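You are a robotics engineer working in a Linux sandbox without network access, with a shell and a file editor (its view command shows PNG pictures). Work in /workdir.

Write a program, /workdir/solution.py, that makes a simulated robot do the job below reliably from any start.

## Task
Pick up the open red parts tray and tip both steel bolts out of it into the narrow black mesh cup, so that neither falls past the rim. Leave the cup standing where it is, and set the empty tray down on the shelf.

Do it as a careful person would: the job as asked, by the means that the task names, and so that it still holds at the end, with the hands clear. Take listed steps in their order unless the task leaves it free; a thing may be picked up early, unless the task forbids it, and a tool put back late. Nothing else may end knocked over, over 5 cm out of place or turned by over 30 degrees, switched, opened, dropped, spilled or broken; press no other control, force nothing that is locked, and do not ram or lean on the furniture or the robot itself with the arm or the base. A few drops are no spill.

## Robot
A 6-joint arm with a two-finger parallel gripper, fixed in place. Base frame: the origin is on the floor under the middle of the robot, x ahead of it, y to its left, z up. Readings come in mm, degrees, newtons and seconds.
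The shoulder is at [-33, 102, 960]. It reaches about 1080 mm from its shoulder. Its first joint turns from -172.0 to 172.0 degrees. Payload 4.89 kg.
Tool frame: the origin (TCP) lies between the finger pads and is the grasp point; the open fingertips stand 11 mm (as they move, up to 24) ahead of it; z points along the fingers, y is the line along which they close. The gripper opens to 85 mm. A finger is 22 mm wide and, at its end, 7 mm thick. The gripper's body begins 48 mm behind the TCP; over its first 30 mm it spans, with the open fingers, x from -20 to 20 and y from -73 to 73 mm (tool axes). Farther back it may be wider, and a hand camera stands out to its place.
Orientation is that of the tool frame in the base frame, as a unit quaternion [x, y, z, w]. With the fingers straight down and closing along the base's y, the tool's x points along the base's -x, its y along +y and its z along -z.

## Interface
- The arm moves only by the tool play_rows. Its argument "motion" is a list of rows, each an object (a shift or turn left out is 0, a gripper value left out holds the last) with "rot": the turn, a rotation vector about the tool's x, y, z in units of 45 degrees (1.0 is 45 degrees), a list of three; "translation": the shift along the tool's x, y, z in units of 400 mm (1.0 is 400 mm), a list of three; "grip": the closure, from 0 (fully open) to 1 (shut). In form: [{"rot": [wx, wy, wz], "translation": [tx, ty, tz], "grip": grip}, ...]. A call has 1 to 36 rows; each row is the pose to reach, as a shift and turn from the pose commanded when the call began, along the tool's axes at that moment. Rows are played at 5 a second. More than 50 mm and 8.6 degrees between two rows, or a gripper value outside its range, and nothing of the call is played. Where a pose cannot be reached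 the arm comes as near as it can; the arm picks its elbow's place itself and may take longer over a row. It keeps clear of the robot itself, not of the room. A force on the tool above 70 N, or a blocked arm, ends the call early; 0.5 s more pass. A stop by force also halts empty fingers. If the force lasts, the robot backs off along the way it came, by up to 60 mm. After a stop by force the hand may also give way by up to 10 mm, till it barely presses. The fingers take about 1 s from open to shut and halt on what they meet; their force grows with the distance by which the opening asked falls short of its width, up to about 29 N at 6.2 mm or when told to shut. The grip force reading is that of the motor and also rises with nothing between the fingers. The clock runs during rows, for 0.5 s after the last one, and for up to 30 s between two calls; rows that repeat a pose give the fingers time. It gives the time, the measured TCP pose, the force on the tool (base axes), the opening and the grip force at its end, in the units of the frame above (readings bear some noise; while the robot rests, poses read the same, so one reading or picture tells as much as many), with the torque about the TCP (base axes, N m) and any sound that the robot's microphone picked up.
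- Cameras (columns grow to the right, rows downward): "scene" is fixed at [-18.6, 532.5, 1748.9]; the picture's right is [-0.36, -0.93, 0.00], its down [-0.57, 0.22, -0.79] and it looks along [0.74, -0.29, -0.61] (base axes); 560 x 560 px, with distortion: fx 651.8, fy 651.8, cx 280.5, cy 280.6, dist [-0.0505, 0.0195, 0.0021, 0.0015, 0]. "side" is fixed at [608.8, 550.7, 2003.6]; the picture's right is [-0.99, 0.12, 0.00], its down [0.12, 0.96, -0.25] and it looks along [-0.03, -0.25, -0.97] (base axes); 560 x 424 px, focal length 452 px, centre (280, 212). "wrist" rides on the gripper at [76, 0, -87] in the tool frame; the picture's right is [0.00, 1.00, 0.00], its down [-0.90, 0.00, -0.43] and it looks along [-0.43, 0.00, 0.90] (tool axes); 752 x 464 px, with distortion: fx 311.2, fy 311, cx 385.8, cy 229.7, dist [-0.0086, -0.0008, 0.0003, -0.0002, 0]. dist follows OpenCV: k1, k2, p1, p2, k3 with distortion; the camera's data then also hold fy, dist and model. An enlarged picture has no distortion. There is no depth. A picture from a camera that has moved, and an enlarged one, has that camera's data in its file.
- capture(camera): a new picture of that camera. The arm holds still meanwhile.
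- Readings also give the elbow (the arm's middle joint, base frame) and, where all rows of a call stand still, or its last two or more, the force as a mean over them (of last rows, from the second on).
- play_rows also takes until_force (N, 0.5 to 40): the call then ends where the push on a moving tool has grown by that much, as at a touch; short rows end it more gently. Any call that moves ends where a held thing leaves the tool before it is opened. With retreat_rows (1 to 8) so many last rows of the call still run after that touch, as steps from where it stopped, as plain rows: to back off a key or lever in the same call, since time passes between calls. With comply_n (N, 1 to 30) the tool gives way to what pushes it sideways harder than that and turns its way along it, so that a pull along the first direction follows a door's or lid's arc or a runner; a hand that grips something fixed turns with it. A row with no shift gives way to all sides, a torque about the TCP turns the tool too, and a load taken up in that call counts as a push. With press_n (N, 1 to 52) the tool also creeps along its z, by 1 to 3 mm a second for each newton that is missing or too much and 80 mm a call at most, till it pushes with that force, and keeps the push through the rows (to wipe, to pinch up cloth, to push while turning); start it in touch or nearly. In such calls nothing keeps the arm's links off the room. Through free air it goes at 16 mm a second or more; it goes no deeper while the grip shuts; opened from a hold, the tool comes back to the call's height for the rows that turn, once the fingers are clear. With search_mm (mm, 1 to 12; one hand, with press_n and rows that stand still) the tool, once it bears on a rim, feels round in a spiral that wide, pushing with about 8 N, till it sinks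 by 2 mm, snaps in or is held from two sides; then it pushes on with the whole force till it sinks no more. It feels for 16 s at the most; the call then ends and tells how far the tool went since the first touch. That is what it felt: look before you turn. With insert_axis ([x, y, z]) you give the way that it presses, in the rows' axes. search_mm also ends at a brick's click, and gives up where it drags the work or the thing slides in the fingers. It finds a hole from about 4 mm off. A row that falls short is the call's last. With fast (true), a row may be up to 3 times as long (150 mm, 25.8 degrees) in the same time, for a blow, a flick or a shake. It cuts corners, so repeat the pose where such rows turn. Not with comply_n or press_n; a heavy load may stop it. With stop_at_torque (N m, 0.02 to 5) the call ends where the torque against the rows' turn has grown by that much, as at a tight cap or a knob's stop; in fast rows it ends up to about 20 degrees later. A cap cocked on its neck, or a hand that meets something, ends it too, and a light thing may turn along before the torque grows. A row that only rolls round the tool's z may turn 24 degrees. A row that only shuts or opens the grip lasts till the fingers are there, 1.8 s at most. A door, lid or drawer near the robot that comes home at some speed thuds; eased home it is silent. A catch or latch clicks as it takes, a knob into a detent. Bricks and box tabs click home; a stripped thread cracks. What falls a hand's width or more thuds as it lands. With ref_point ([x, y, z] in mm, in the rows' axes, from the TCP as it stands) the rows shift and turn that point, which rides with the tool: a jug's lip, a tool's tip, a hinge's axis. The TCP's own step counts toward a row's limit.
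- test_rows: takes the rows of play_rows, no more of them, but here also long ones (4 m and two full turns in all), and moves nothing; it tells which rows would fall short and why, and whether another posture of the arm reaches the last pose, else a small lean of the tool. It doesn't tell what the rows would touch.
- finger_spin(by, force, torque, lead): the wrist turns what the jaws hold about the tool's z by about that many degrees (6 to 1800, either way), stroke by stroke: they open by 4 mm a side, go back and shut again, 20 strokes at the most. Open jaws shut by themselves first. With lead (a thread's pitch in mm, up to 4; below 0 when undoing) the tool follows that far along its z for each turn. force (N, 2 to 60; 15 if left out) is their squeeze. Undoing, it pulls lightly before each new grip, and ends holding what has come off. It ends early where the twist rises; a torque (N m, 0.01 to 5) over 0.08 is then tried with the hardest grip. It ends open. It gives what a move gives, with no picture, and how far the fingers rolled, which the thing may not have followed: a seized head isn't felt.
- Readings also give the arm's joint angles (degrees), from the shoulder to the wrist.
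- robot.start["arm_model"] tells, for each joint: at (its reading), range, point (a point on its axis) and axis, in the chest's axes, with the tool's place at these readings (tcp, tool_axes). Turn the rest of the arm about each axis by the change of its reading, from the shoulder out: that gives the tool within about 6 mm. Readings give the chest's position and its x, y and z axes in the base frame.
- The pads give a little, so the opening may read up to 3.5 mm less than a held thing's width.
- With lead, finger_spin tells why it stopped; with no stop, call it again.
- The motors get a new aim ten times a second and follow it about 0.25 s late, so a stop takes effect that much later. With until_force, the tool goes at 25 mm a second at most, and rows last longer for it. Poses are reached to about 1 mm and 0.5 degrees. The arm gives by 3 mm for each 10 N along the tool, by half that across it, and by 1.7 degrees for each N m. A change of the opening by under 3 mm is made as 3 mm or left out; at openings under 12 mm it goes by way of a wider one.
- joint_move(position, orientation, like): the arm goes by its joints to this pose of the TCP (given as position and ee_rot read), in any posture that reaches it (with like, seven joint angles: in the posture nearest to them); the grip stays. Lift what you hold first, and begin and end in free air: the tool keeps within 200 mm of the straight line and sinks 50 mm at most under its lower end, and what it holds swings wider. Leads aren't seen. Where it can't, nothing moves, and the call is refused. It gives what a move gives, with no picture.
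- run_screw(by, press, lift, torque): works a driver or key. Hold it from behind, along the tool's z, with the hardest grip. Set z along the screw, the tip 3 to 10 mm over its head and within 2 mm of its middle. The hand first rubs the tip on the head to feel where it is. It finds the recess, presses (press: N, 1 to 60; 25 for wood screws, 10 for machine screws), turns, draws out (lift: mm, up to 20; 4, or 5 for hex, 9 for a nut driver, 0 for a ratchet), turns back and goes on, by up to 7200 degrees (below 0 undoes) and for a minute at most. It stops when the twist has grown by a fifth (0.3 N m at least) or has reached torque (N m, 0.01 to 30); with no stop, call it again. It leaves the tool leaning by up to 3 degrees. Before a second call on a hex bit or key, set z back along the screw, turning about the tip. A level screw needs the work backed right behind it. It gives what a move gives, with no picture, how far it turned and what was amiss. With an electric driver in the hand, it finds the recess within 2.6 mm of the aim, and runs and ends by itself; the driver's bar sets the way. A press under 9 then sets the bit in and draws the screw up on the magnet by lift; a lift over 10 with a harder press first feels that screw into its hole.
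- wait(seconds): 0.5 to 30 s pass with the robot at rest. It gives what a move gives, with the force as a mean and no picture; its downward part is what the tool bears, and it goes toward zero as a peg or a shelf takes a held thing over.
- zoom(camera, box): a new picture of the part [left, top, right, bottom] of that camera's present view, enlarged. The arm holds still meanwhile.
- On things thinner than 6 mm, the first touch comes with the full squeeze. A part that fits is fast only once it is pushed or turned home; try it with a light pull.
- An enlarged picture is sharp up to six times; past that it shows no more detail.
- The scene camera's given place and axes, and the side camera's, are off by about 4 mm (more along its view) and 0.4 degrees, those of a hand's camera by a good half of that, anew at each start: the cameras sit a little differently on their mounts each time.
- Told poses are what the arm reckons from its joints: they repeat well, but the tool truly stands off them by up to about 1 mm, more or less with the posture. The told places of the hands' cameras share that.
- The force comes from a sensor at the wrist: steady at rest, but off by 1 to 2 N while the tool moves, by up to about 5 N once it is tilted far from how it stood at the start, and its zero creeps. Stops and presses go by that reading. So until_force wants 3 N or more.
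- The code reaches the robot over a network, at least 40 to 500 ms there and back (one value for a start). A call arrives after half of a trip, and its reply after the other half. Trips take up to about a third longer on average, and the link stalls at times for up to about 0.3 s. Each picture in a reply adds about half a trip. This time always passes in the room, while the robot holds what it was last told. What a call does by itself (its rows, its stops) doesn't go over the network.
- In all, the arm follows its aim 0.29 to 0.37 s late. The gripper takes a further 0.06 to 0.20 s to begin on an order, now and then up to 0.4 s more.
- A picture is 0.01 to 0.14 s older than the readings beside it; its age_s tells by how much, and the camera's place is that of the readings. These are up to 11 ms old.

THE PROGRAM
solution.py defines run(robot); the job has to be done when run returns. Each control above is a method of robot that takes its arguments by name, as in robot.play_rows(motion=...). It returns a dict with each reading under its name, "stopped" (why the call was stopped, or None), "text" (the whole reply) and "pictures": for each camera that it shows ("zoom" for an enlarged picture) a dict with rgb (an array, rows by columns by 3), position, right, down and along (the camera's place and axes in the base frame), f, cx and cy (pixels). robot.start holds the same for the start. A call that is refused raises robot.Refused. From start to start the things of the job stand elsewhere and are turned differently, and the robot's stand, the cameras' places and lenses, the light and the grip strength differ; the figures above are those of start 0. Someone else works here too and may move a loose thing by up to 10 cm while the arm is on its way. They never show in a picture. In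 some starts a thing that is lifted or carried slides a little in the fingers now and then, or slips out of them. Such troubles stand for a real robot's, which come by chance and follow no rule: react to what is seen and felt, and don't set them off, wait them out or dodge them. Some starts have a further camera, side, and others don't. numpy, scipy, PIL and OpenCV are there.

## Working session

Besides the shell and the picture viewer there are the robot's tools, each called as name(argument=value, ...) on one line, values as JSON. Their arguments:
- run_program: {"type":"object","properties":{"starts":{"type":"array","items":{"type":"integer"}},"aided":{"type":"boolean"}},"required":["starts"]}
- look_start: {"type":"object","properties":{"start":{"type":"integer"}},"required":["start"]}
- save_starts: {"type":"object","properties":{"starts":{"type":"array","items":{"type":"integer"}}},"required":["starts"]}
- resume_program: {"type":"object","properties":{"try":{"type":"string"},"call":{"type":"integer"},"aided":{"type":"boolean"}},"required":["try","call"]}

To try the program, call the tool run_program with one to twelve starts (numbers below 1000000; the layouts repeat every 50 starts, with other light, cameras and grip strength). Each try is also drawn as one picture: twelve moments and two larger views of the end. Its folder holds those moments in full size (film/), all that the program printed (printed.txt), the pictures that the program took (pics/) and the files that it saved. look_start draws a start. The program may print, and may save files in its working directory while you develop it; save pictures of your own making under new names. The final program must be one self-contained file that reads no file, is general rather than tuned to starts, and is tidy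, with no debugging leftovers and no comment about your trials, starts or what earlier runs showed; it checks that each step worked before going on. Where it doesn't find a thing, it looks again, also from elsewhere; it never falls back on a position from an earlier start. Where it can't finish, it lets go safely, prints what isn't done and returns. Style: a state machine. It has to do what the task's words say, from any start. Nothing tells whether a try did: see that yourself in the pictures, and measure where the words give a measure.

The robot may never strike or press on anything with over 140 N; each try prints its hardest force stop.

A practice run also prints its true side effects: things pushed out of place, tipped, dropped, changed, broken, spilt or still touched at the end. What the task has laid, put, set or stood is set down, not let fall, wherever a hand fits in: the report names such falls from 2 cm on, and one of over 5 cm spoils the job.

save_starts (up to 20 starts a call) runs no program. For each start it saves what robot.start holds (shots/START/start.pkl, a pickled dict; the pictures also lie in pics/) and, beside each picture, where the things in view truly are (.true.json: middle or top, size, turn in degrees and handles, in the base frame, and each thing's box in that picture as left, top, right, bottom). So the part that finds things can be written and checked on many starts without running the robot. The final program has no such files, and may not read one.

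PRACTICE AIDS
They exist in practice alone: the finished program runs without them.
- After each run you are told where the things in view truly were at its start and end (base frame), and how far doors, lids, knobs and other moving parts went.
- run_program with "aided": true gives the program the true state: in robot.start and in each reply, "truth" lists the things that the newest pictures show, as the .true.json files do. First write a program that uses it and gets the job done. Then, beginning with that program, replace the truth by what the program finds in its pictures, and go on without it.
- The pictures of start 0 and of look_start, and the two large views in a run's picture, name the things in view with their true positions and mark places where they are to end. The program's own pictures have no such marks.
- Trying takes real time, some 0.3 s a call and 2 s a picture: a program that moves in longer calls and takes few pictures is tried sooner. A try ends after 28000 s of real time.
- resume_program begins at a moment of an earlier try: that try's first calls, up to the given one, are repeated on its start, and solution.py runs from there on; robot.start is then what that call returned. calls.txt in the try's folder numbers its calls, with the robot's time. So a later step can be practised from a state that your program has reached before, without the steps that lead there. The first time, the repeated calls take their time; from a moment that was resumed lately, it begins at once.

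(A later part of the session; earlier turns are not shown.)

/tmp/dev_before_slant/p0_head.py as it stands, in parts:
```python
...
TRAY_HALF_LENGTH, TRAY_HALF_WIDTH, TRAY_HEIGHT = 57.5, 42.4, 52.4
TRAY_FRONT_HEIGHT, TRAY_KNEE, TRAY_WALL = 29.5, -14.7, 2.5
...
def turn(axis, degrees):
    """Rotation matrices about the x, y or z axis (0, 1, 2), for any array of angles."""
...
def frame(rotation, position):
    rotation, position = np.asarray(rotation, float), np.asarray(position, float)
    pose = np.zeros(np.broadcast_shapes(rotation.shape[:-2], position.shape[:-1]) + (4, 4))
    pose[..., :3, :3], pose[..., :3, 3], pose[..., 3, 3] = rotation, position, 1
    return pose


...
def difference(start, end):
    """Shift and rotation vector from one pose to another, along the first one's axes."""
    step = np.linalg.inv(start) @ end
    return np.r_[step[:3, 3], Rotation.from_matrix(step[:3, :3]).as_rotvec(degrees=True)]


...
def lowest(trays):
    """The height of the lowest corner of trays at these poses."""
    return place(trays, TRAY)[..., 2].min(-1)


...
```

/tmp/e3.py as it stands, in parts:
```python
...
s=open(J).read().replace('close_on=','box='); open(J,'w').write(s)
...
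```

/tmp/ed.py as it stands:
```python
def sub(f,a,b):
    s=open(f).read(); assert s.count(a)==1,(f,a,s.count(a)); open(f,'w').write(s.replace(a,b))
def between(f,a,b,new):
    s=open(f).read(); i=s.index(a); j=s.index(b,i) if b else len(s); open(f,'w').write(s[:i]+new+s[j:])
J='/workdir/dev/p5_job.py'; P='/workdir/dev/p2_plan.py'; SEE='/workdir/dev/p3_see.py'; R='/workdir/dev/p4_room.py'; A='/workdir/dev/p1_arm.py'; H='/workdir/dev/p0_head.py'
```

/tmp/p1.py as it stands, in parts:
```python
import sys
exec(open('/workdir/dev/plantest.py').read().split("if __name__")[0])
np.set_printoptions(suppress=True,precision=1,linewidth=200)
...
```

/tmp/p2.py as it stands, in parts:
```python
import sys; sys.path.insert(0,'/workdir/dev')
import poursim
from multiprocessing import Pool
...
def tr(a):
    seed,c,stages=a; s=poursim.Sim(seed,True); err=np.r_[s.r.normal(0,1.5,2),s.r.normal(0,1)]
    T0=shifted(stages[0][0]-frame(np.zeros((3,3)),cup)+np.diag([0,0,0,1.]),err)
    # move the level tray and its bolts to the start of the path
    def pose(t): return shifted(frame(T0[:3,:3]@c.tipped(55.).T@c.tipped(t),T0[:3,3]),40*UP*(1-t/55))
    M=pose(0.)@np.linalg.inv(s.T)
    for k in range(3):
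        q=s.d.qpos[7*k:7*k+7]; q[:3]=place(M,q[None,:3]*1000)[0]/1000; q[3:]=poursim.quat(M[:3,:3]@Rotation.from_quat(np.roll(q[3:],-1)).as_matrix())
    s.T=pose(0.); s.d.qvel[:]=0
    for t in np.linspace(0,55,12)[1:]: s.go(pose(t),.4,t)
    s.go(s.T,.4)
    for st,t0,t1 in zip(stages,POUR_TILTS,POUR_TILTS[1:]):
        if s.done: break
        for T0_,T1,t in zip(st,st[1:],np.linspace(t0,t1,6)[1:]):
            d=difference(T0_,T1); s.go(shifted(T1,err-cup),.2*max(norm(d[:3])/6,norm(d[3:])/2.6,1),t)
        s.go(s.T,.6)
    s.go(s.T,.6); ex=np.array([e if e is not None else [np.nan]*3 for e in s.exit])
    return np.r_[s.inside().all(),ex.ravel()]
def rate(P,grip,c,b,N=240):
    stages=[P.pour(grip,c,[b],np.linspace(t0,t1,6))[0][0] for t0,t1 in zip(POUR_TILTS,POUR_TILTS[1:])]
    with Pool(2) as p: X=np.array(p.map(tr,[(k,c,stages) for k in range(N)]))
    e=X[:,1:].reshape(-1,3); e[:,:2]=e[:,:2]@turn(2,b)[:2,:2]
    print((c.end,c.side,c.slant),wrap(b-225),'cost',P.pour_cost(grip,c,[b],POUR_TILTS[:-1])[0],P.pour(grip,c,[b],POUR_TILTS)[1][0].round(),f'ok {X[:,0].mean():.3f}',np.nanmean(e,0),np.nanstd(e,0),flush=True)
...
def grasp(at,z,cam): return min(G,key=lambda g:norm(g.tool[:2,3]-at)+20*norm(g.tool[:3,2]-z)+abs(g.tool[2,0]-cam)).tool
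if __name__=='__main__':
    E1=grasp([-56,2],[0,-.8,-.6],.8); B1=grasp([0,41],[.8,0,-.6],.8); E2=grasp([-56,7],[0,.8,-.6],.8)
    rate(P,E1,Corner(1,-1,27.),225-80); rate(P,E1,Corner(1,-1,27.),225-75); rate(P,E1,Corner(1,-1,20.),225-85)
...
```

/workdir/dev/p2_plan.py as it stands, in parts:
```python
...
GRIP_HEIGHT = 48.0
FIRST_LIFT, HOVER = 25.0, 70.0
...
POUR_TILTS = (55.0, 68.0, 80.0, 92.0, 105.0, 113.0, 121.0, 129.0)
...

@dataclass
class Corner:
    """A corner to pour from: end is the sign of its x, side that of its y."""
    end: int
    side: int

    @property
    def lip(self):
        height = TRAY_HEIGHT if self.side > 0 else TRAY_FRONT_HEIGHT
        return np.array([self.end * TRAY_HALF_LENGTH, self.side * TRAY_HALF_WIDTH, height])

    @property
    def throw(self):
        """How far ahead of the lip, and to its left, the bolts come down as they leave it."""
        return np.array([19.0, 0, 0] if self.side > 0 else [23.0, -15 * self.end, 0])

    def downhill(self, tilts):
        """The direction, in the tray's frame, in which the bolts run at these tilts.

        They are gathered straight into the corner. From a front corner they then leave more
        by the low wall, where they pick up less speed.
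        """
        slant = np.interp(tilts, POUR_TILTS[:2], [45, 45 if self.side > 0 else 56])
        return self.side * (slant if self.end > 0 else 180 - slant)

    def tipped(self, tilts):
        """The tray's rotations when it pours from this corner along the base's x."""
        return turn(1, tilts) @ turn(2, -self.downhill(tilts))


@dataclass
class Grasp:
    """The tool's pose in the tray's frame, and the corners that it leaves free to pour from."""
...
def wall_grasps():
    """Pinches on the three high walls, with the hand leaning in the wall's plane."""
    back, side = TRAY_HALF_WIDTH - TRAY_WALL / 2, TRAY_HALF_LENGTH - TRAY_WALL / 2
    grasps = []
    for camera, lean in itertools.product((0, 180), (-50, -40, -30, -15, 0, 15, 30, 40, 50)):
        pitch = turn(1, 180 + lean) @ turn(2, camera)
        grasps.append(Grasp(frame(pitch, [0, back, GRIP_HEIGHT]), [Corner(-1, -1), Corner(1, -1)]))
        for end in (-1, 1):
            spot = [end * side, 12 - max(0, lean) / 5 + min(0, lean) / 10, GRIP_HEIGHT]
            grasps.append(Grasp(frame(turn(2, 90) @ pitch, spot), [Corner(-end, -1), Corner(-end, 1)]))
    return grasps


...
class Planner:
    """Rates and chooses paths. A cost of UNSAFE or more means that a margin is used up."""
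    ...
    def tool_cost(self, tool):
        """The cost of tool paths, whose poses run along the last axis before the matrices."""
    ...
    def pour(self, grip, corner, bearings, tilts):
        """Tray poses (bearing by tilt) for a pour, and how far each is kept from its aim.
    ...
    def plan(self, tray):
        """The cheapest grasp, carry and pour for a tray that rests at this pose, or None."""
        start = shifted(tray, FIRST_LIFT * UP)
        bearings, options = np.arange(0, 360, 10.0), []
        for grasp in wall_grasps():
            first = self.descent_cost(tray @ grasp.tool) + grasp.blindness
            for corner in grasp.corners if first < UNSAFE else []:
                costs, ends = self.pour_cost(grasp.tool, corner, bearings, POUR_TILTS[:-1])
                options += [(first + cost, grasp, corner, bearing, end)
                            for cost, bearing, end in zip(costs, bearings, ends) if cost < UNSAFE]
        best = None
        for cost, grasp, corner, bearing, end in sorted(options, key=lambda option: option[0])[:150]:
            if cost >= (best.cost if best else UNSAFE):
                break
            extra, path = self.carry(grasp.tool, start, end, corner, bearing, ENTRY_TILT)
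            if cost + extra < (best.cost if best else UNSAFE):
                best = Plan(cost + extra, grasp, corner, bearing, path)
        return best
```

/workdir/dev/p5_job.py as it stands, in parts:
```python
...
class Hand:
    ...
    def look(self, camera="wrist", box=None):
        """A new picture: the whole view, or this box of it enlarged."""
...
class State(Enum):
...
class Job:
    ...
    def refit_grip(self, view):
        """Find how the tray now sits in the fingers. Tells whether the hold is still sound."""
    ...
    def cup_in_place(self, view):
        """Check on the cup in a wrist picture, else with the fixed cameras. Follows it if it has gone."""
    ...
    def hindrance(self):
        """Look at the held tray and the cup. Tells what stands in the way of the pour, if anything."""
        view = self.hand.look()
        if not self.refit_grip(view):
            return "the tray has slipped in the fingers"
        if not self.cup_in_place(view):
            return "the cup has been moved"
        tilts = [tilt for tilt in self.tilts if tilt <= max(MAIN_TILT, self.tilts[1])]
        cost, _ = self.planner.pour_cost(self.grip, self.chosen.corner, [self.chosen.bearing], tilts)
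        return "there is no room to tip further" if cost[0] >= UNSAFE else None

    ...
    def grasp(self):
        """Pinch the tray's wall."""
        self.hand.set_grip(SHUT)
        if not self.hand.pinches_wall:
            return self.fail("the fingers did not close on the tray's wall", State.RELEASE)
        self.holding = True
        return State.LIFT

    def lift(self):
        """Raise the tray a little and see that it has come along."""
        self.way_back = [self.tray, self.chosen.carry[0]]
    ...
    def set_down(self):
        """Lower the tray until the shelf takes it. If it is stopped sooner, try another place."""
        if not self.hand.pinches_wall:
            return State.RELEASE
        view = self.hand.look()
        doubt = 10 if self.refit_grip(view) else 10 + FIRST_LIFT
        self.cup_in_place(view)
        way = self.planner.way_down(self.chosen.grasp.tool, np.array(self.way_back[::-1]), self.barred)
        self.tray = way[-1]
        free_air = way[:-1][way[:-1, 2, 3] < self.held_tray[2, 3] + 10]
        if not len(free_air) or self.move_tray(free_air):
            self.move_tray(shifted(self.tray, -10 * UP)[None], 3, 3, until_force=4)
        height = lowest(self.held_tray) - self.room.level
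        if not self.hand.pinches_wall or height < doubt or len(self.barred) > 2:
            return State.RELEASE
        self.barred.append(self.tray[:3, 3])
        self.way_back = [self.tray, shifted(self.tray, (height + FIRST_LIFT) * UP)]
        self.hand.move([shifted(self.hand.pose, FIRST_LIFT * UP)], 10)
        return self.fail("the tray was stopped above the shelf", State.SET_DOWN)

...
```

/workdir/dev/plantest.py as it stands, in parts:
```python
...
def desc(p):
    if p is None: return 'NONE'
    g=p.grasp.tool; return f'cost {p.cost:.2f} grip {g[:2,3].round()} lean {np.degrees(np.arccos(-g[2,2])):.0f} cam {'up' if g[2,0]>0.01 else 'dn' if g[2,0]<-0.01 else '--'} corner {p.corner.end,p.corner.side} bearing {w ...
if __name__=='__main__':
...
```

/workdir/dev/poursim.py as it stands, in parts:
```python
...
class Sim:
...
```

```bash
cd /workdir; cp -r dev /tmp/dev_025; cat > /tmp/e1.py <<'E'
exec(open('/tmp/ed.py').read())
between(P,'@dataclass\nclass Corner:','    def tipped(','''@dataclass
class Corner:
    """A corner to pour from: end is the sign of its x, side that of its y.

    The bolts are gathered straight into the corner. They are then poured at the slant, an
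    angle from the tray's length. A steep slant lets the tray pour along a wall, close beside it.
    """
    end: int
    side: int
    slant: float

    @property
    def lip(self):
        height = TRAY_HEIGHT if self.side > 0 else TRAY_FRONT_HEIGHT
        return np.array([self.end * TRAY_HALF_LENGTH, self.side * TRAY_HALF_WIDTH, height])

    @property
    def throw(self):
        """How far ahead of the lip, and to its left, the bolts come down. They favour the low wall."""
        return np.array([19.0, 0, 0] if self.side > 0 else [26.0, 0.4 * self.end * (25 - self.slant), 0])

    @property
    def scatter(self):
        """A cost for a slant at which the corner funnels the bolts less well."""
        return ((self.slant - 45) / 20) ** 2

    def downhill(self, tilts):
        """The direction, in the tray's frame, in which the bolts run at these tilts."""
        slant = np.interp(tilts, POUR_TILTS[:2], [45, self.slant])
        return self.side * (slant if self.end > 0 else 180 - slant)

''')
sub(P,'''    back, side = TRAY_HALF''','''    def front(end):
        return [Corner(end, -1, slant) for slant in (50, 78)]

    back, side = TRAY_HALF''')
sub(P,'[Corner(-1, -1), Corner(1, -1)]','front(-1) + front(1)')
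sub(P,'[Corner(-end, -1), Corner(-end, 1)]','front(-end) + [Corner(-end, 1, 45)]')
sub(P,'[(first + cost, grasp','[(first + corner.scatter + cost, grasp')
sub('/workdir/dev/probe.py',' push{',' s{c.corner.slant} push{')
sub('/workdir/dev/plantest.py',"p.corner.side}","p.corner.side,p.corner.slant}")
E
python3 /tmp/e1.py; ./build.sh probe;  python3 dev/plantest.py; python3 /tmp/p1.py
```

```text
0 cost 6.83 grip [56.  2.] lean 50 cam up corner (-1, -1, 78) bearing -75  cup-wall 40 0.9 [244.  44.  16.  12.   7.   4.   1.   0.]
1 cost 0.44 grip [56.  9.] lean 30 cam up corner (-1, 1, 45) bearing 45  cup-wall 210 1.2 [0. 0. 0. 0. 0. 0. 0. 0.]
2 cost 0.01 grip [56.  7.] lean 50 cam up corner (-1, 1, 45) bearing -85  cup-wall 186 1.0 [0. 0. 0. 0. 0. 0. 0. 0.]
4 cost 0.51 grip [ 0. 41.] lean 50 cam up corner (-1, -1, 50) bearing -105  cup-wall 157 0.9 [12.  0.  0.  0.  0.  0.  0.  0.]
5 cost 0.15 grip [56. 10.] lean 15 cam up corner (-1, 1, 45) bearing 75  cup-wall 191 0.6 [0. 0. 0. 0. 0. 0. 0. 0.]
6 cost 2.47 grip [56.  2.] lean 50 cam up corner (-1, -1, 50) bearing -5  cup-wall 57 0.8 [138.  75.  23.   5.   1.   0.   0.   0.]
8 cost 0.48 grip [56.  7.] lean 50 cam up corner (-1, 1, 45) bearing -95  cup-wall 122 0.6 [59. 25.  0.  0.  0.  0.  0.  0.]
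12 cost 8.28 grip [56.  2.] lean 50 cam up corner (-1, -1, 78) bearing -75  cup-wall 40 0.6 [279.  78.  28.  12.   7.   3.   0.   0.]
16 cost 3.43 grip [-56.   4.] lean 40 cam up corner (1, -1, 50) bearing -85  cup-wall 141 0.4 [4. 0. 0. 0. 0. 0. 0. 0.]
18 cost 0.00 grip [56.  7.] lean 50 cam up corner (-1, 1, 45) bearing -85  cup-wall 123 0.7 [0. 0. 0. 0. 0. 0. 0. 0.]
19 cost 0.29 grip [56.  7.] lean 50 cam up corner (-1, 1, 45) bearing -105  cup-wall 137 0.4 [0. 0. 0. 0. 0. 0. 0. 0.]
11 cost 5.74 grip [ 0. 41.] lean 50 cam up corner (-1, -1, 50) bearing -85  cup-wall 56 0.5 [30. 19. 17. 16. 14. 12. 12. 11.]
[879. 478. 918.] 1000.5623418858017
4.2 tool 0.7 at [56.2  2. ] z [-0.  -0.8 -0.6] cam 0.8 (-1, -1, 78) -75.0 [279.  78.  28.  12.   7.   3.   0.] reach [44. 71. 82. 85.] handwall [62. 62. 62. 61.] link [129. 136. 137. 135.]
4.2 tool 0.7 at [56.2  2. ] z [-0.  -0.8 -0.6] cam -0.8 (-1, -1, 78) -75.0 [279.  78.  28.  12.   7.   3.   0.] reach [44. 71. 82. 85.] handwall [62. 62. 62. 61.] link [129. 136. 137. 135.]
5.3 tool 0.2 at [56.2  2. ] z [-0.  -0.8 -0.6] cam 0.8 (-1, -1, 78) -70.0 [272.  75.  21.  15.   8.   4.   0.] reach [57. 86. 95. 96.] handwall [67. 68. 68. 67.] link [143. 151. 152. 149.]
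5.3 tool 0.2 at [56.2  2. ] z [-0.  -0.8 -0.6] cam -0.8 (-1, -1, 78) -70.0 [272.  75.  21.  15.   8.   4.   0.] reach [57. 86. 95. 96.] handwall [67. 68. 68. 67.] link [143. 151. 152. 149.]
7.5 tool 0.1 at [56.2  2. ] z [-0.  -0.8 -0.6] cam 0.8 (-1, -1, 78) -65.0 [264.  72.  25.  18.  10.   5.   2.] reach [ 69.  98. 107. 108.] handwall [72. 73. 72. 73.] link [156. 165. 166. 165.]
7.6 tool 0.3 at [56.2  2. ] z [-0.  -0.8 -0.6] cam -0.8 (-1, -1, 78) -65.0 [264.  72.  25.  18.  10.   5.   2.] reach [ 69.  98. 107. 108.] handwall [72. 73. 72. 73.] link [156. 165. 166. 165.]
9.2 tool 0.2 at [56.2  2. ] z [-0.  -0.8 -0.6] cam 0.8 (-1, -1, 78) -5.0 [144.  96.  35.  20.  19.  17.  15.] reach [ 79. 127. 146. 158.] handwall [38. 48. 54. 58.] link [202. 243. 261. 273.]
9.2 tool 0.2 at [-56.2   2. ] z [-0.  -0.8 -0.6] cam 0.8 (1, -1, 78) 5.0 [234.  75.  35.  20.  19.  17.  15.] reach [101. 151. 171. 181.] handwall [38. 48. 54. 58.] link [207. 248. 266. 277.]

4.2 tool 0.7 at [56.2  2. ] z [-0.  -0.8 -0.6] cam 0.8 (-1, -1, 78) -75.0 [279.  78.  28.  12.   7.   3.   0.] reach [44. 71. 82. 85.] handwall [62. 62. 62. 61.] link [129. 136. 137. 135.]
4.2 tool 0.7 at [56.2  2. ] z [-0.  -0.8 -0.6] cam -0.8 (-1, -1, 78) -75.0 [279.  78.  28.  12.   7.   3.   0.] reach [44. 71. 82. 85.] handwall [62. 62. 62. 61.] link [129. 136. 137. 135.]
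5.3 tool 0.2 at [56.2  2. ] z [-0.  -0.8 -0.6] cam 0.8 (-1, -1, 78) -70.0 [272.  75.  21.  15.   8.   4.   0.] reach [57. 86. 95. 96.] handwall [67. 68. 68. 67.] link [143. 151. 152. 149.]
5.3 tool 0.2 at [56.2  2. ] z [-0.  -0.8 -0.6] cam -0.8 (-1, -1, 78) -70.0 [272.  75.  21.  15.   8.   4.   0.] reach [57. 86. 95. 96.] handwall [67. 68. 68. 67.] link [143. 151. 152. 149.]
7.5 tool 0.1 at [56.2  2. ] z [-0.  -0.8 -0.6] cam 0.8 (-1, -1, 78) -65.0 [264.  72.  25.  18.  10.   5.   2.] reach [ 69.  98. 107. 108.] handwall [72. 73. 72. 73.] link [156. 165. 166. 165.]
7.6 tool 0.3 at [56.2  2. ] z [-0.  -0.8 -0.6] cam -0.8 (-1, -1, 78) -65.0 [264.  72.  25.  18.  10.   5.   2.] reach [ 69.  98. 107. 108.] handwall [72. 73. 72. 73.] link [156. 165. 166. 165.]
9.8 tool 0.2 at [56.2  2. ] z [-0.  -0.8 -0.6] cam 0.8 (-1, -1, 78) -60.0 [256.  71.  29.  21.  11.   6.   5.] reach [ 79. 109. 118. 122.] handwall [76. 77. 78. 81.] link [167. 178. 180. 182.]
10.4 tool 0.8 at [56.2  2. ] z [-0.  -0.8 -0.6] cam -0.8 (-1, -1, 78) -60.0 [256.  71.  29.  21.  11.   6.   5.] reach [ 79. 109. 118. 122.] handwall [76. 77. 78. 81.] link [167. 178. 180. 182.]
11.9 tool 0.2 at [56.2  2. ] z [-0.  -0.8 -0.6] cam 0.8 (-1, -1, 78) -55.0 [247.  70.  32.  23.  12.   9.   8.] reach [ 88. 118. 130. 135.] handwall [80. 81. 84. 88.] link [178. 189. 195. 198.]
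12.3 tool 0.5 at [56.2  4. ] z [-0.  -0.6 -0.8] cam 0.6 (-1, -1, 78) -55.0 [195.  41.  32.  23.  12.   9.   8.] reach [114. 131. 133. 128.] handwall [85. 85. 88. 92.] link [194. 199. 200. 198.]
12.8 tool 1.0 at [-56.2   4. ] z [-0.  -0.6 -0.8] cam 0.6 (1, -1, 78) 55.0 [272.  64.  33.  23.  12.   9.  21.] reach [34. 38. 34. 22.] handwall [ 85.  85.  88. 105.] link [199. 209. 212. 221.]
12.8 tool 1.0 at [-56.2   4. ] z [-0.  -0.6 -0.8] cam -0.6 (1, -1, 78) 55.0 [272.  64.  33.  23.  12.   9.  21.] reach [34. 38. 34. 22.] handwall [ 85.  85.  88. 105.] link [199. 209. 212. 221.]
```

```bash
cd /workdir; python3 - <<'E'
exec(open('/tmp/ed.py').read())
f='/tmp/p2.py'
sub(f,"poursim.Sim(seed,True)","poursim.Sim(seed,True,end=1)")
between(f,"    E1=grasp",None,'''    E1=grasp([56,2],[0,-.8,-.6],.8); B1=grasp([0,41],[-.8,0,-.6],.8)
    for sl,b in ((78,-75),(78,-80),(84,-80),(84,-85),(50,-5),(60,-5),(70,-5)): rate(P,E1,Corner(-1,-1,sl),225+b,200)
    rate(Planner(arm,room,cup-16*n),B1,Corner(-1,-1,50),225-85,200)
    rate(Planner(arm,room,cup-16*n),E1,Corner(-1,-1,50),225-5,200)
''')
E
OMP_NUM_THREADS=1 timeout 578 python3 /tmp/p2.py
```

```text
(-1, -1, 78) -75 cost [4.4] [279.  78.  29.  12.   7.   4.   1.   0.] ok 0.970 [ 1.4 13.5 98.9] [6.3 9.5 5.8]
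(-1, -1, 78) -80 cost [13.4] [286.  82.  39.   8.   5.   3.   1.   0.] ok 0.975 [-0.1 12.  98.4] [ 6.2 10.   5.6]
(-1, -1, 84) -80 cost [0.9] [288.  51.   8.   2.   0.   0.   0.   0.] ok 0.995 [-4.1  8.  98.5] [ 6.9 10.1  6.1]
(-1, -1, 84) -85 cost [1.9] [293.  55.  18.   0.   0.   0.   0.   0.] ok 1.000 [-4.3  7.4 98.7] [ 7.  10.4  6.5]
(-1, -1, 50) -5 cost [13.1] [146.  75.  40.  22.  18.  16.  14.  11.] ok 0.910 [ 19.7   4.8 102. ] [7.6 9.3 5. ]
(-1, -1, 60) -5 cost [10.] [145.  86.  37.  21.  18.  16.  14.  12.] ok 0.885 [ 19.6   8.3 101.4] [ 7.  12.1  4.4]
(-1, -1, 70) -5 cost [9.2] [145.  94.  36.  20.  19.  17.  15.  12.] ok 0.910 [18.3  9.2 99.7] [ 7.1 11.5  4.9]
(-1, -1, 50) -85 cost [262.7] [29. 19. 17. 15. 13. 12. 11. 10.] ok 0.415 [  7.5  31.7 101. ] [ 8.7 14.1  6.4]
(-1, -1, 50) -5 cost [1.8] [130.  59.  24.   6.   2.   0.   0.   0.] ok 0.940 [ 19.3   4.7 102.2] [6.7 9.2 4.7]
```

```bash
cd /workdir; cat > /tmp/p3.py <<'E'
exec(open('/tmp/p2.py').read().split("if __name__=='__main__':\n    E1")[0].replace('import poursim',''))
E1=grasp([56,2],[0,-.8,-.6],.8)
for k in (-1,-.5,0,.5,1,1.5,2):
    Corner.tipped=lambda s,t:turn(2,k*(s.downhill(t)-s.downhill(90)))@turn(1,t)@turn(2,-s.downhill(t))
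    c=Corner(-1,-1,83); tr,push=P.pour(E1,c,[145],[55,58,61,64,68,74,80]); print(k,push.round(),P.tool_cost((tr@E1)[:,:,None]).round(1), difference(tr[0,0],tr[0,4]))
E
python3 /tmp/p3.py
```

```text
-1 [[220. 203. 171. 125.  56.  35.  13.]] [[0.1 0.1 0.1 0.1 0.1 0.1 0.2]] [-20.9  51.2 -59.3  -3.5 -36.9 -54.9]
-0.5 [[256. 223. 181. 130.  56.  35.  13.]] [[0.1 0.1 0.1 0.1 0.1 0.1 0.2]] [-71.6 100.  -57.3   4.4 -21.3 -46.6]
0 [[288. 242. 191. 135.  56.  35.  13.]] [[0.1 0.1 0.1 0.1 0.1 0.1 0.2]] [-132.9  131.1  -26.8   11.9   -5.8  -37.8]
0.5 [[309. 258. 201. 141.  56.  35.  13.]] [[0.1 0.1 0.1 0.1 0.1 0.1 0.2]] [-187.6  132.8   26.7   19.1    9.5  -28.5]
1 [[320. 269. 211. 147.  56.  35.  13.]] [[0.2 0.2 0.1 0.1 0.1 0.1 0.2]] [-221.4  104.7   89.2   25.9   24.6  -18.6]
1.5 [[319. 276. 221. 154.  56.  35.  13.]] [[0.2 0.2 0.1 0.1 0.1 0.1 0.2]] [-227.8   55.6  145.2   32.4   39.5   -8.2]
2 [[305. 278. 229. 161.  56.  35.  13.]] [[0.2 0.2 0.1 0.1 0.1 0.1 0.2]] [-205.    -1.5  179.8   38.5   54.2    2.8]
```

```bash
cd /workdir; cat > /tmp/e1.py <<'E'
exec(open('/tmp/ed.py').read())
between(P,'@dataclass\nclass Corner:','    def downhill(','''@dataclass
class Corner:
    """A corner to pour from, and how: end is the sign of its x, side that of its y.

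    The bolts are gathered straight into the corner, then poured at the slant, an angle from
    the tray's length. They come down so far ahead of the lip and so far aside, toward the
    long wall. Their scatter is given as a cost.
    """
    end: int
    side: int
    slant: float
    ahead: float
    aside: float
    scatter: float

    @property
    def lip(self):
        height = TRAY_HEIGHT if self.side > 0 else TRAY_FRONT_HEIGHT
        return np.array([self.end * TRAY_HALF_LENGTH, self.side * TRAY_HALF_WIDTH, height])

    @property
    def throw(self):
        return np.array([self.ahead, self.end * self.side * self.aside, 0])

''')
sub(P,'''@dataclass
class Grasp:''','''# The steep slant lets the tray pour along the room's wall, into a cup that stands against it.
CORNERS = [Corner(end, *way) for end in (-1, 1) for way in (
    (1, 45, 19, 0, 0.0), (-1, 50, 27, 10, 0.2), (-1, 83, 23, 26, 3.0))]


@dataclass
class Grasp:''')
between(P,'    def front(end)','    back, side = TRAY_HALF','')
sub(P,'''        grasps.append(Grasp(frame(pitch, [0, back, GRIP_HEIGHT]), front(-1) + front(1)))
''','''        opposite = [corner for corner in CORNERS if corner.side < 0]
        grasps.append(Grasp(frame(pitch, [0, back, GRIP_HEIGHT]), opposite))
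''')
sub(P,'''            grasps.append(Grasp(frame(turn(2, 90) @ pitch, spot), front(-end) + [Corner(-end, 1, 45)]))
''','''            opposite = [corner for corner in CORNERS if corner.end != end]
            grasps.append(Grasp(frame(turn(2, 90) @ pitch, spot), opposite))
''')
sub(J,'''        doubt = 10 if self.refit_grip(view) else 10 + FIRST_LIFT
        self.cup_in_place(view)
''','''        self.refit_grip(view)
        self.cup_in_place(view)
''')
sub(J,'''        height = lowest(self.held_tray) - self.room.level
        if not self.hand.pinches_wall or height < doubt or len(self.barred) > 2:
            return State.RELEASE
''','''        if not self.hand.pinches_wall:
            return State.RELEASE
        doubt = 10 if self.refit_grip(self.hand.look()) else 10 + FIRST_LIFT
        height = lowest(self.held_tray) - self.room.level
        if height < doubt or len(self.barred) > 2:
            return State.RELEASE
''')
E
python3 /tmp/e1.py; ./build.sh probe;  python3 dev/plantest.py; python3 dev/planrand.py 2 150 | tail
```

```text
0 cost 5.36 grip [56.  2.] lean 50 cam up corner (-1, -1, 83) bearing -85  cup-wall 40 1.0 [261.  26.   3.   2.   0.   0.   0.   0.]
1 cost 0.44 grip [56.  9.] lean 30 cam up corner (-1, 1, 45) bearing 45  cup-wall 210 1.2 [0. 0. 0. 0. 0. 0. 0. 0.]
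2 cost 0.01 grip [56.  7.] lean 50 cam up corner (-1, 1, 45) bearing -85  cup-wall 186 1.0 [0. 0. 0. 0. 0. 0. 0. 0.]
4 cost 0.65 grip [ 0. 41.] lean 50 cam up corner (-1, -1, 50) bearing -105  cup-wall 157 0.9 [12.  0.  0.  0.  0.  0.  0.  0.]
5 cost 0.15 grip [56. 10.] lean 15 cam up corner (-1, 1, 45) bearing 75  cup-wall 191 0.7 [0. 0. 0. 0. 0. 0. 0. 0.]
6 cost 2.95 grip [56.  2.] lean 50 cam up corner (-1, -1, 50) bearing -5  cup-wall 57 1.0 [139.  76.  24.   6.   2.   0.   0.   0.]
8 cost 0.48 grip [56.  7.] lean 50 cam up corner (-1, 1, 45) bearing -95  cup-wall 122 0.8 [59. 25.  0.  0.  0.  0.  0.  0.]
12 cost 6.24 grip [56.  2.] lean 50 cam up corner (-1, -1, 83) bearing -75  cup-wall 40 0.8 [282.  54.  13.   9.   3.   0.   0.   0.]
16 cost 3.57 grip [-56.   4.] lean 40 cam up corner (1, -1, 50) bearing -85  cup-wall 141 0.5 [5. 0. 0. 0. 0. 0. 0. 0.]
18 cost 0.00 grip [56.  7.] lean 50 cam up corner (-1, 1, 45) bearing -85  cup-wall 123 1.0 [0. 0. 0. 0. 0. 0. 0. 0.]
19 cost 0.29 grip [56.  7.] lean 50 cam up corner (-1, 1, 45) bearing -105  cup-wall 137 0.5 [0. 0. 0. 0. 0. 0. 0. 0.]
11 cost 5.94 grip [ 0. 41.] lean 50 cam up corner (-1, -1, 50) bearing -85  cup-wall 56 0.6 [30. 19. 18. 16. 14. 13. 12. 11.]
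[-50, 100] (180, 161, -13, 388, 86) cost 7.23 grip [56.  8.] lean 40 cam dn corner (-1, 1, 45) bearing -95  0.2
[0, 0] (127, 124, 160, 242, 220) cost 13.60 grip [-56.   6.] lean 30 cam dn corner (1, -1, 83) bearing 65  0.8
[-50, 0] (185, 91, 23, 280, 215) cost 10.46 grip [ 0. 41.] lean 50 cam up corner (1, -1, 50) bearing 5  0.8
[0, 50] (108, 104, 99, 286, 215) cost 6.78 grip [-56.   2.] lean 50 cam up corner (1, -1, 83) bearing 65  0.6
[0, 0] (195, 134, -24, 335, 94) cost 9.52 grip [-56.   8.] lean 40 cam dn corner (1, 1, 45) bearing -45  0.2
[50, 0] (190, 69, -25, 310, 218) cost 20.17 grip [ 0. 41.] lean 50 cam up corner (-1, -1, 50) bearing -85  0.8
[50, 0] (161, 137, 61, 309, 220) cost 17.89 grip [-56.   6.] lean 30 cam dn corner (1, -1, 83) bearing 55  0.7
[50, 100] (157, 123, 131, 294, 207) cost 5.39 grip [-56.   2.] lean 50 cam up corner (1, -1, 83) bearing 5  0.6
[50, 100] (151, 118, 149, 249, 211) cost 5.58 grip [56.  2.] lean 50 cam up corner (-1, -1, 83) bearing -75  0.8
[0.4 0.7 1.5 2.3] 0.0 {('E', 1, ''): 58, ('E', 1, 'dn'): 2, ('E', -1, 'dn'): 2, ('E', -1, ''): 56, ('B', -1, ''): 32}
```

run_program(starts=[812,850,862,900,912,950,962,1000,461,511])

```text
start 812: the program ran to its end; ended at 128 s after 54 calls; force stops 0; side effects: none; picture: runs/026_start812/film.png
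truly, at the start (base frame, mm): red parts tray middle [738.0, 447.0, 944.0], turned 151.0 degrees; pen pot middle [879.0, 478.0, 967.0], turned -161.0 degrees; medium hex bolt middle [737.0, 446.0, 929.0], turned 148.0 degrees; short hex bolt middle [712.0, 468.0, 929.0], turned -36.0 degrees
truly, at the end (base frame, mm): red parts tray middle [738.0, 447.0, 944.0], turned 150.0 degrees; pen pot middle [877.0, 480.0, 967.0], turned -162.0 degrees; medium hex bolt middle [886.0, 464.0, 929.0], turned 94.0 degrees; short hex bolt middle [889.0, 496.0, 929.0], turned -145.0 degrees; rivet set box middle [672.0, 678.0, 1018.0], turned -45.0 degrees; hand wheel middle [629.0, 290.0, 835.0], turned to 0.0 degrees (shut 0.0, open 360.0); short hammer middle [529.0, 588.0, 935.0], turned -45.0 degrees; bit case snap lid middle [565.0, 686.0, 969.0], turned to -0.0 degrees (shut 0.0, open 100.0); red bit case middle [566.0, 687.0, 941.0], turned -45.0 degrees
truly, parts that move: bit case snap lid turns from 0 (shut) to 100 (open) degrees: -0 at the start, -0 to -0 on the way, -0 at the end; hand wheel turns from 0 (shut) to 360 (open) degrees: 0 at the start, 0 to 0 on the way, 0 at the end
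plan 6.8 -1 -1 s83 push[9.7 4.6 0. ] b150 at[56.2  2. ] z[-0.  -0.8 -0.6] cam0.8
Done: the bolts lie in the standing cup and the tray stands empty on the shelf.

start 850: the program ran to its end; ended at 111 s after 57 calls; force stops 0; side effects: none; picture: runs/026_start850/film.png
truly, at the start (base frame, mm): red parts tray middle [664.0, 403.0, 944.0], turned -120.0 degrees; pen pot middle [889.0, 398.0, 967.0], turned -33.0 degrees; medium hex bolt middle [665.0, 402.0, 929.0], turned -123.0 degrees; short hex bolt middle [643.0, 376.0, 929.0], turned 54.0 degrees
truly, at the end (base frame, mm): red parts tray middle [663.0, 402.0, 944.0], turned -120.0 degrees; pen pot middle [888.0, 399.0, 967.0], turned -33.0 degrees; medium hex bolt middle [912.0, 397.0, 947.0], turned -96.0 degrees; short hex bolt middle [892.0, 383.0, 929.0], turned -94.0 degrees; rivet set box middle [673.0, 607.0, 1018.0], turned -45.0 degrees; short hammer middle [529.0, 518.0, 935.0], turned -45.0 degrees; bit case snap lid middle [565.0, 615.0, 969.0], turned to -0.0 degrees (shut 0.0, open 100.0); red bit case middle [566.0, 617.0, 941.0], turned -45.0 degrees; hand wheel middle [629.0, 219.0, 835.0], turned to 0.0 degrees (shut 0.0, open 360.0); long measuring tape middle [424.0, 644.0, 950.0], turned 35.0 degrees
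truly, parts that move: bit case snap lid turns from 0 (shut) to 100 (open) degrees: -0 at the start, -0 to -0 on the way, -0 at the end; hand wheel turns from 0 (shut) to 360 (open) degrees: 0 at the start, 0 to 0 on the way, 0 at the end
plan 5.8 -1 -1 s83 push[9.7 4.7 0. ] b150 at[56.2  2. ] z[-0.  -0.8 -0.6] cam0.8
Done: the bolts lie in the standing cup and the tray stands empty on the shelf.

start 862: the program ran to its end; ended at 133 s after 54 calls; force stops 0; side effects: none; picture: runs/026_start862/film.png
truly, at the start (base frame, mm): red parts tray middle [738.0, 447.0, 944.0], turned 151.0 degrees; pen pot middle [879.0, 478.0, 967.0], turned -161.0 degrees; medium hex bolt middle [737.0, 446.0, 929.0], turned 148.0 degrees; short hex bolt middle [712.0, 468.0, 929.0], turned -36.0 degrees
truly, at the end (base frame, mm): red parts tray middle [739.0, 447.0, 944.0], turned 150.0 degrees; pen pot middle [876.0, 477.0, 967.0], turned -160.0 degrees; medium hex bolt middle [881.0, 483.0, 929.0], turned 45.0 degrees; short hex bolt middle [866.0, 461.0, 945.0], turned -78.0 degrees; rivet set box middle [672.0, 678.0, 1018.0], turned -45.0 degrees; hand wheel middle [629.0, 290.0, 835.0], turned to 0.0 degrees (shut 0.0, open 360.0); short hammer middle [529.0, 588.0, 935.0], turned -45.0 degrees; bit case snap lid middle [565.0, 686.0, 969.0], turned to -0.0 degrees (shut 0.0, open 100.0); red bit case middle [566.0, 687.0, 941.0], turned -45.0 degrees
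truly, parts that move: bit case snap lid turns from 0 (shut) to 100 (open) degrees: -0 at the start, -0 to -0 on the way, -0 at the end; hand wheel turns from 0 (shut) to 360 (open) degrees: 0 at the start, 0 to 0 on the way, 0 at the end
plan 6.8 -1 -1 s83 push[9.3 4.3 0. ] b150 at[56.2  2. ] z[-0.  -0.8 -0.6] cam0.8
Done: the bolts lie in the standing cup and the tray stands empty on the shelf.

start 900: the program ran to its end; ended at 111 s after 57 calls; force stops 0; side effects: none; picture: runs/026_start900/film.png
truly, at the start (base frame, mm): red parts tray middle [664.0, 403.0, 944.0], turned -120.0 degrees; pen pot middle [889.0, 398.0, 967.0], turned -33.0 degrees; medium hex bolt middle [665.0, 402.0, 929.0], turned -123.0 degrees; short hex bolt middle [643.0, 376.0, 929.0], turned 54.0 degrees
truly, at the end (base frame, mm): red parts tray middle [663.0, 403.0, 944.0], turned -119.0 degrees; pen pot middle [890.0, 397.0, 967.0], turned -34.0 degrees; medium hex bolt middle [898.0, 393.0, 929.0], turned -48.0 degrees; short hex bolt middle [881.0, 401.0, 929.0], turned -51.0 degrees; rivet set box middle [673.0, 607.0, 1018.0], turned -45.0 degrees; short hammer middle [529.0, 518.0, 935.0], turned -45.0 degrees; bit case snap lid middle [565.0, 615.0, 969.0], turned to -0.0 degrees (shut 0.0, open 100.0); red bit case middle [566.0, 617.0, 941.0], turned -45.0 degrees; hand wheel middle [629.0, 219.0, 835.0], turned to 0.0 degrees (shut 0.0, open 360.0); long measuring tape middle [424.0, 644.0, 950.0], turned 35.0 degrees
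truly, parts that move: bit case snap lid turns from 0 (shut) to 100 (open) degrees: -0 at the start, -0 to -0 on the way, -0 at the end; hand wheel turns from 0 (shut) to 360 (open) degrees: 0 at the start, 0 to 0 on the way, 0 at the end
plan 5.4 -1 -1 s83 push[8.7 3.6 0. ] b150 at[56.2  2. ] z[-0.  -0.8 -0.6] cam0.8
Done: the bolts lie in the standing cup and the tray stands empty on the shelf.

start 912: the program ran to its end; ended at 124 s after 54 calls; force stops 0; side effects: none; picture: runs/026_start912/film.png
truly, at the start (base frame, mm): red parts tray middle [738.0, 447.0, 944.0], turned 151.0 degrees; pen pot middle [880.0, 478.0, 967.0], turned -161.0 degrees; medium hex bolt middle [737.0, 446.0, 929.0], turned 148.0 degrees; short hex bolt middle [712.0, 468.0, 929.0], turned -36.0 degrees
truly, at the end (base frame, mm): red parts tray middle [738.0, 447.0, 944.0], turned 150.0 degrees; pen pot middle [870.0, 478.0, 967.0], turned -154.0 degrees; medium hex bolt middle [874.0, 460.0, 929.0], turned 86.0 degrees; short hex bolt middle [847.0, 467.0, 945.0], turned 174.0 degrees; rivet set box middle [673.0, 678.0, 1018.0], turned -45.0 degrees; hand wheel middle [629.0, 290.0, 835.0], turned to 0.0 degrees (shut 0.0, open 360.0); short hammer middle [529.0, 588.0, 935.0], turned -45.0 degrees; bit case snap lid middle [565.0, 686.0, 969.0], turned to -0.0 degrees (shut 0.0, open 100.0); red bit case middle [567.0, 687.0, 941.0], turned -45.0 degrees
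truly, parts that move: hand wheel turns from 0 (shut) to 360 (open) degrees: 0 at the start, 0 to 0 on the way, 0 at the end; bit case snap lid turns from 0 (shut) to 100 (open) degrees: -0 at the start, -0 to -0 on the way, -0 at the end
plan 6.8 -1 -1 s83 push[9.6 4.5 0. ] b150 at[56.2  2. ] z[-0.  -0.8 -0.6] cam0.8
Done: the bolts lie in the standing cup and the tray stands empty on the shelf.

start 950: the program ran to its end; ended at 111 s after 57 calls; force stops 0; side effects: none; picture: runs/026_start950/film.png
truly, at the start (base frame, mm): red parts tray middle [664.0, 403.0, 944.0], turned -120.0 degrees; pen pot middle [889.0, 398.0, 967.0], turned -33.0 degrees; medium hex bolt middle [665.0, 402.0, 929.0], turned -123.0 degrees; short hex bolt middle [643.0, 376.0, 929.0], turned 54.0 degrees
truly, at the end (base frame, mm): red parts tray middle [663.0, 402.0, 944.0], turned -120.0 degrees; pen pot middle [885.0, 401.0, 967.0], turned -32.0 degrees; medium hex bolt middle [890.0, 385.0, 929.0], turned -71.0 degrees; short hex bolt middle [875.0, 393.0, 935.0], turned 41.0 degrees; rivet set box middle [673.0, 607.0, 1018.0], turned -45.0 degrees; short hammer middle [529.0, 518.0, 935.0], turned -45.0 degrees; bit case snap lid middle [565.0, 615.0, 969.0], turned to -0.0 degrees (shut 0.0, open 100.0); red bit case middle [566.0, 617.0, 941.0], turned -45.0 degrees; hand wheel middle [629.0, 219.0, 835.0], turned to 0.0 degrees (shut 0.0, open 360.0); long measuring tape middle [424.0, 644.0, 950.0], turned 35.0 degrees
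truly, parts that move: bit case snap lid turns from 0 (shut) to 100 (open) degrees: -0 at the start, -0 to -0 on the way, -0 at the end; hand wheel turns from 0 (shut) to 360 (open) degrees: 0 at the start, 0 to 0 on the way, 0 at the end
plan 5.8 -1 -1 s83 push[9.7 4.8 0. ] b150 at[56.2  2. ] z[-0.  -0.8 -0.6] cam0.8
Done: the bolts lie in the standing cup and the tray stands empty on the shelf.

start 962: the program ran to its end; ended at 114 s after 54 calls; force stops 0; side effects: none; picture: runs/026_start962/film.png
truly, at the start (base frame, mm): red parts tray middle [738.0, 447.0, 944.0], turned 151.0 degrees; pen pot middle [880.0, 478.0, 967.0], turned -161.0 degrees; medium hex bolt middle [737.0, 446.0, 929.0], turned 148.0 degrees; short hex bolt middle [712.0, 468.0, 929.0], turned -36.0 degrees
truly, at the end (base frame, mm): red parts tray middle [738.0, 447.0, 944.0], turned 151.0 degrees; pen pot middle [867.0, 479.0, 967.0], turned -153.0 degrees; medium hex bolt middle [854.0, 468.0, 929.0], turned -146.0 degrees; short hex bolt middle [879.0, 484.0, 929.0], turned 46.0 degrees; rivet set box middle [673.0, 678.0, 1018.0], turned -45.0 degrees; hand wheel middle [629.0, 290.0, 835.0], turned to 0.0 degrees (shut 0.0, open 360.0); short hammer middle [529.0, 588.0, 935.0], turned -45.0 degrees; bit case snap lid middle [565.0, 686.0, 969.0], turned to -0.0 degrees (shut 0.0, open 100.0); red bit case middle [567.0, 687.0, 941.0], turned -45.0 degrees
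truly, parts that move: bit case snap lid turns from 0 (shut) to 100 (open) degrees: -0 at the start, -0 to -0 on the way, -0 at the end; hand wheel turns from 0 (shut) to 360 (open) degrees: 0 at the start, 0 to 0 on the way, 0 at the end
plan 6.6 -1 -1 s83 push[9.2 4.2 0. ] b150 at[56.2  2. ] z[-0.  -0.8 -0.6] cam0.8
Done: the bolts lie in the standing cup and the tray stands empty on the shelf.

start 1000: the program ran to its end; ended at 117 s after 57 calls; force stops 0; side effects: none; picture: runs/026_start1000/film.png
truly, at the start (base frame, mm): red parts tray middle [664.0, 403.0, 944.0], turned -120.0 degrees; pen pot middle [889.0, 398.0, 967.0], turned -33.0 degrees; medium hex bolt middle [665.0, 402.0, 929.0], turned -123.0 degrees; short hex bolt middle [643.0, 376.0, 929.0], turned 54.0 degrees
truly, at the end (base frame, mm): red parts tray middle [664.0, 403.0, 944.0], turned -120.0 degrees; pen pot middle [887.0, 397.0, 967.0], turned -33.0 degrees; medium hex bolt middle [884.0, 392.0, 929.0], turned 134.0 degrees; short hex bolt middle [902.0, 387.0, 929.0], turned -71.0 degrees; rivet set box middle [673.0, 607.0, 1018.0], turned -45.0 degrees; short hammer middle [529.0, 518.0, 935.0], turned -45.0 degrees; bit case snap lid middle [565.0, 615.0, 969.0], turned to -0.0 degrees (shut 0.0, open 100.0); red bit case middle [566.0, 617.0, 941.0], turned -45.0 degrees; hand wheel middle [629.0, 219.0, 835.0], turned to 0.0 degrees (shut 0.0, open 360.0); long measuring tape middle [424.0, 644.0, 950.0], turned 35.0 degrees
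truly, parts that move: bit case snap lid turns from 0 (shut) to 100 (open) degrees: -0 at the start, -0 to -0 on the way, -0 at the end; hand wheel turns from 0 (shut) to 360 (open) degrees: 0 at the start, 0 to 0 on the way, 0 at the end
plan 5.8 -1 -1 s83 push[9.6 4.6 0. ] b150 at[56.2  2. ] z[-0.  -0.8 -0.6] cam0.8
Done: the bolts lie in the standing cup and the tray stands empty on the shelf.

start 461: the program ran to its end; ended at 119 s after 56 calls; force stops 0; side effects: none; picture: runs/026_start461/film.png
truly, at the start (base frame, mm): red parts tray middle [695.0, 404.0, 944.0], turned -99.0 degrees; pen pot middle [905.0, 289.0, 967.0], turned 152.0 degrees; medium hex bolt middle [696.0, 404.0, 929.0], turned -102.0 degrees; short hex bolt middle [685.0, 372.0, 929.0], turned 75.0 degrees
truly, at the end (base frame, mm): red parts tray middle [695.0, 404.0, 944.0], turned -98.0 degrees; pen pot middle [903.0, 289.0, 967.0], turned 155.0 degrees; medium hex bolt middle [915.0, 298.0, 929.0], turned -143.0 degrees; short hex bolt middle [893.0, 306.0, 935.0], turned 130.0 degrees; rivet set box middle [602.0, 607.0, 1018.0], turned -45.0 degrees; bit case snap lid middle [494.0, 615.0, 969.0], turned to -0.0 degrees (shut 0.0, open 100.0); short hammer middle [458.0, 518.0, 935.0], turned -45.0 degrees; hand wheel middle [559.0, 219.0, 835.0], turned to 0.0 degrees (shut 0.0, open 360.0); red bit case middle [496.0, 617.0, 941.0], turned -45.0 degrees
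truly, parts that move: bit case snap lid turns from 0 (shut) to 100 (open) degrees: -0 at the start, -0 to -0 on the way, -0 at the end; hand wheel turns from 0 (shut) to 360 (open) degrees: 0 at the start, 0 to 0 on the way, 0 at the end
plan 5.4 -1 -1 s50 push[14.9 13.  10.9] b140 at[ 0.  41.1] z[-0.8  0.  -0.6] cam0.8
Done: the bolts lie in the standing cup and the tray stands empty on the shelf.

start 511: the program ran to its end; ended at 100 s after 54 calls; force stops 0; side effects: none; picture: runs/026_start511/film.png
truly, at the start (base frame, mm): red parts tray middle [695.0, 404.0, 944.0], turned -99.0 degrees; pen pot middle [905.0, 289.0, 967.0], turned 152.0 degrees; medium hex bolt middle [696.0, 404.0, 929.0], turned -102.0 degrees; short hex bolt middle [685.0, 372.0, 929.0], turned 75.0 degrees
truly, at the end (base frame, mm): red parts tray middle [694.0, 404.0, 944.0], turned -99.0 degrees; pen pot middle [903.0, 288.0, 967.0], turned 152.0 degrees; medium hex bolt middle [901.0, 307.0, 934.0], turned -15.0 degrees; short hex bolt middle [912.0, 285.0, 929.0], turned -125.0 degrees; rivet set box middle [602.0, 607.0, 1018.0], turned -45.0 degrees; bit case snap lid middle [494.0, 615.0, 969.0], turned to -0.0 degrees (shut 0.0, open 100.0); short hammer middle [458.0, 518.0, 935.0], turned -45.0 degrees; hand wheel middle [559.0, 219.0, 835.0], turned to 0.0 degrees (shut 0.0, open 360.0); red bit case middle [496.0, 617.0, 941.0], turned -45.0 degrees
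truly, parts that move: bit case snap lid turns from 0 (shut) to 100 (open) degrees: -0 at the start, -0 to -0 on the way, -0 at the end; hand wheel turns from 0 (shut) to 360 (open) degrees: 0 at the start, 0 to 0 on the way, 0 at the end
plan 5.4 -1 -1 s50 push[14.9 13.  10.9] b140 at[ 0.  41.1] z[-0.8  0.  -0.6] cam0.8
Done: the bolts lie in the standing cup and the tray stands empty on the shelf.
```

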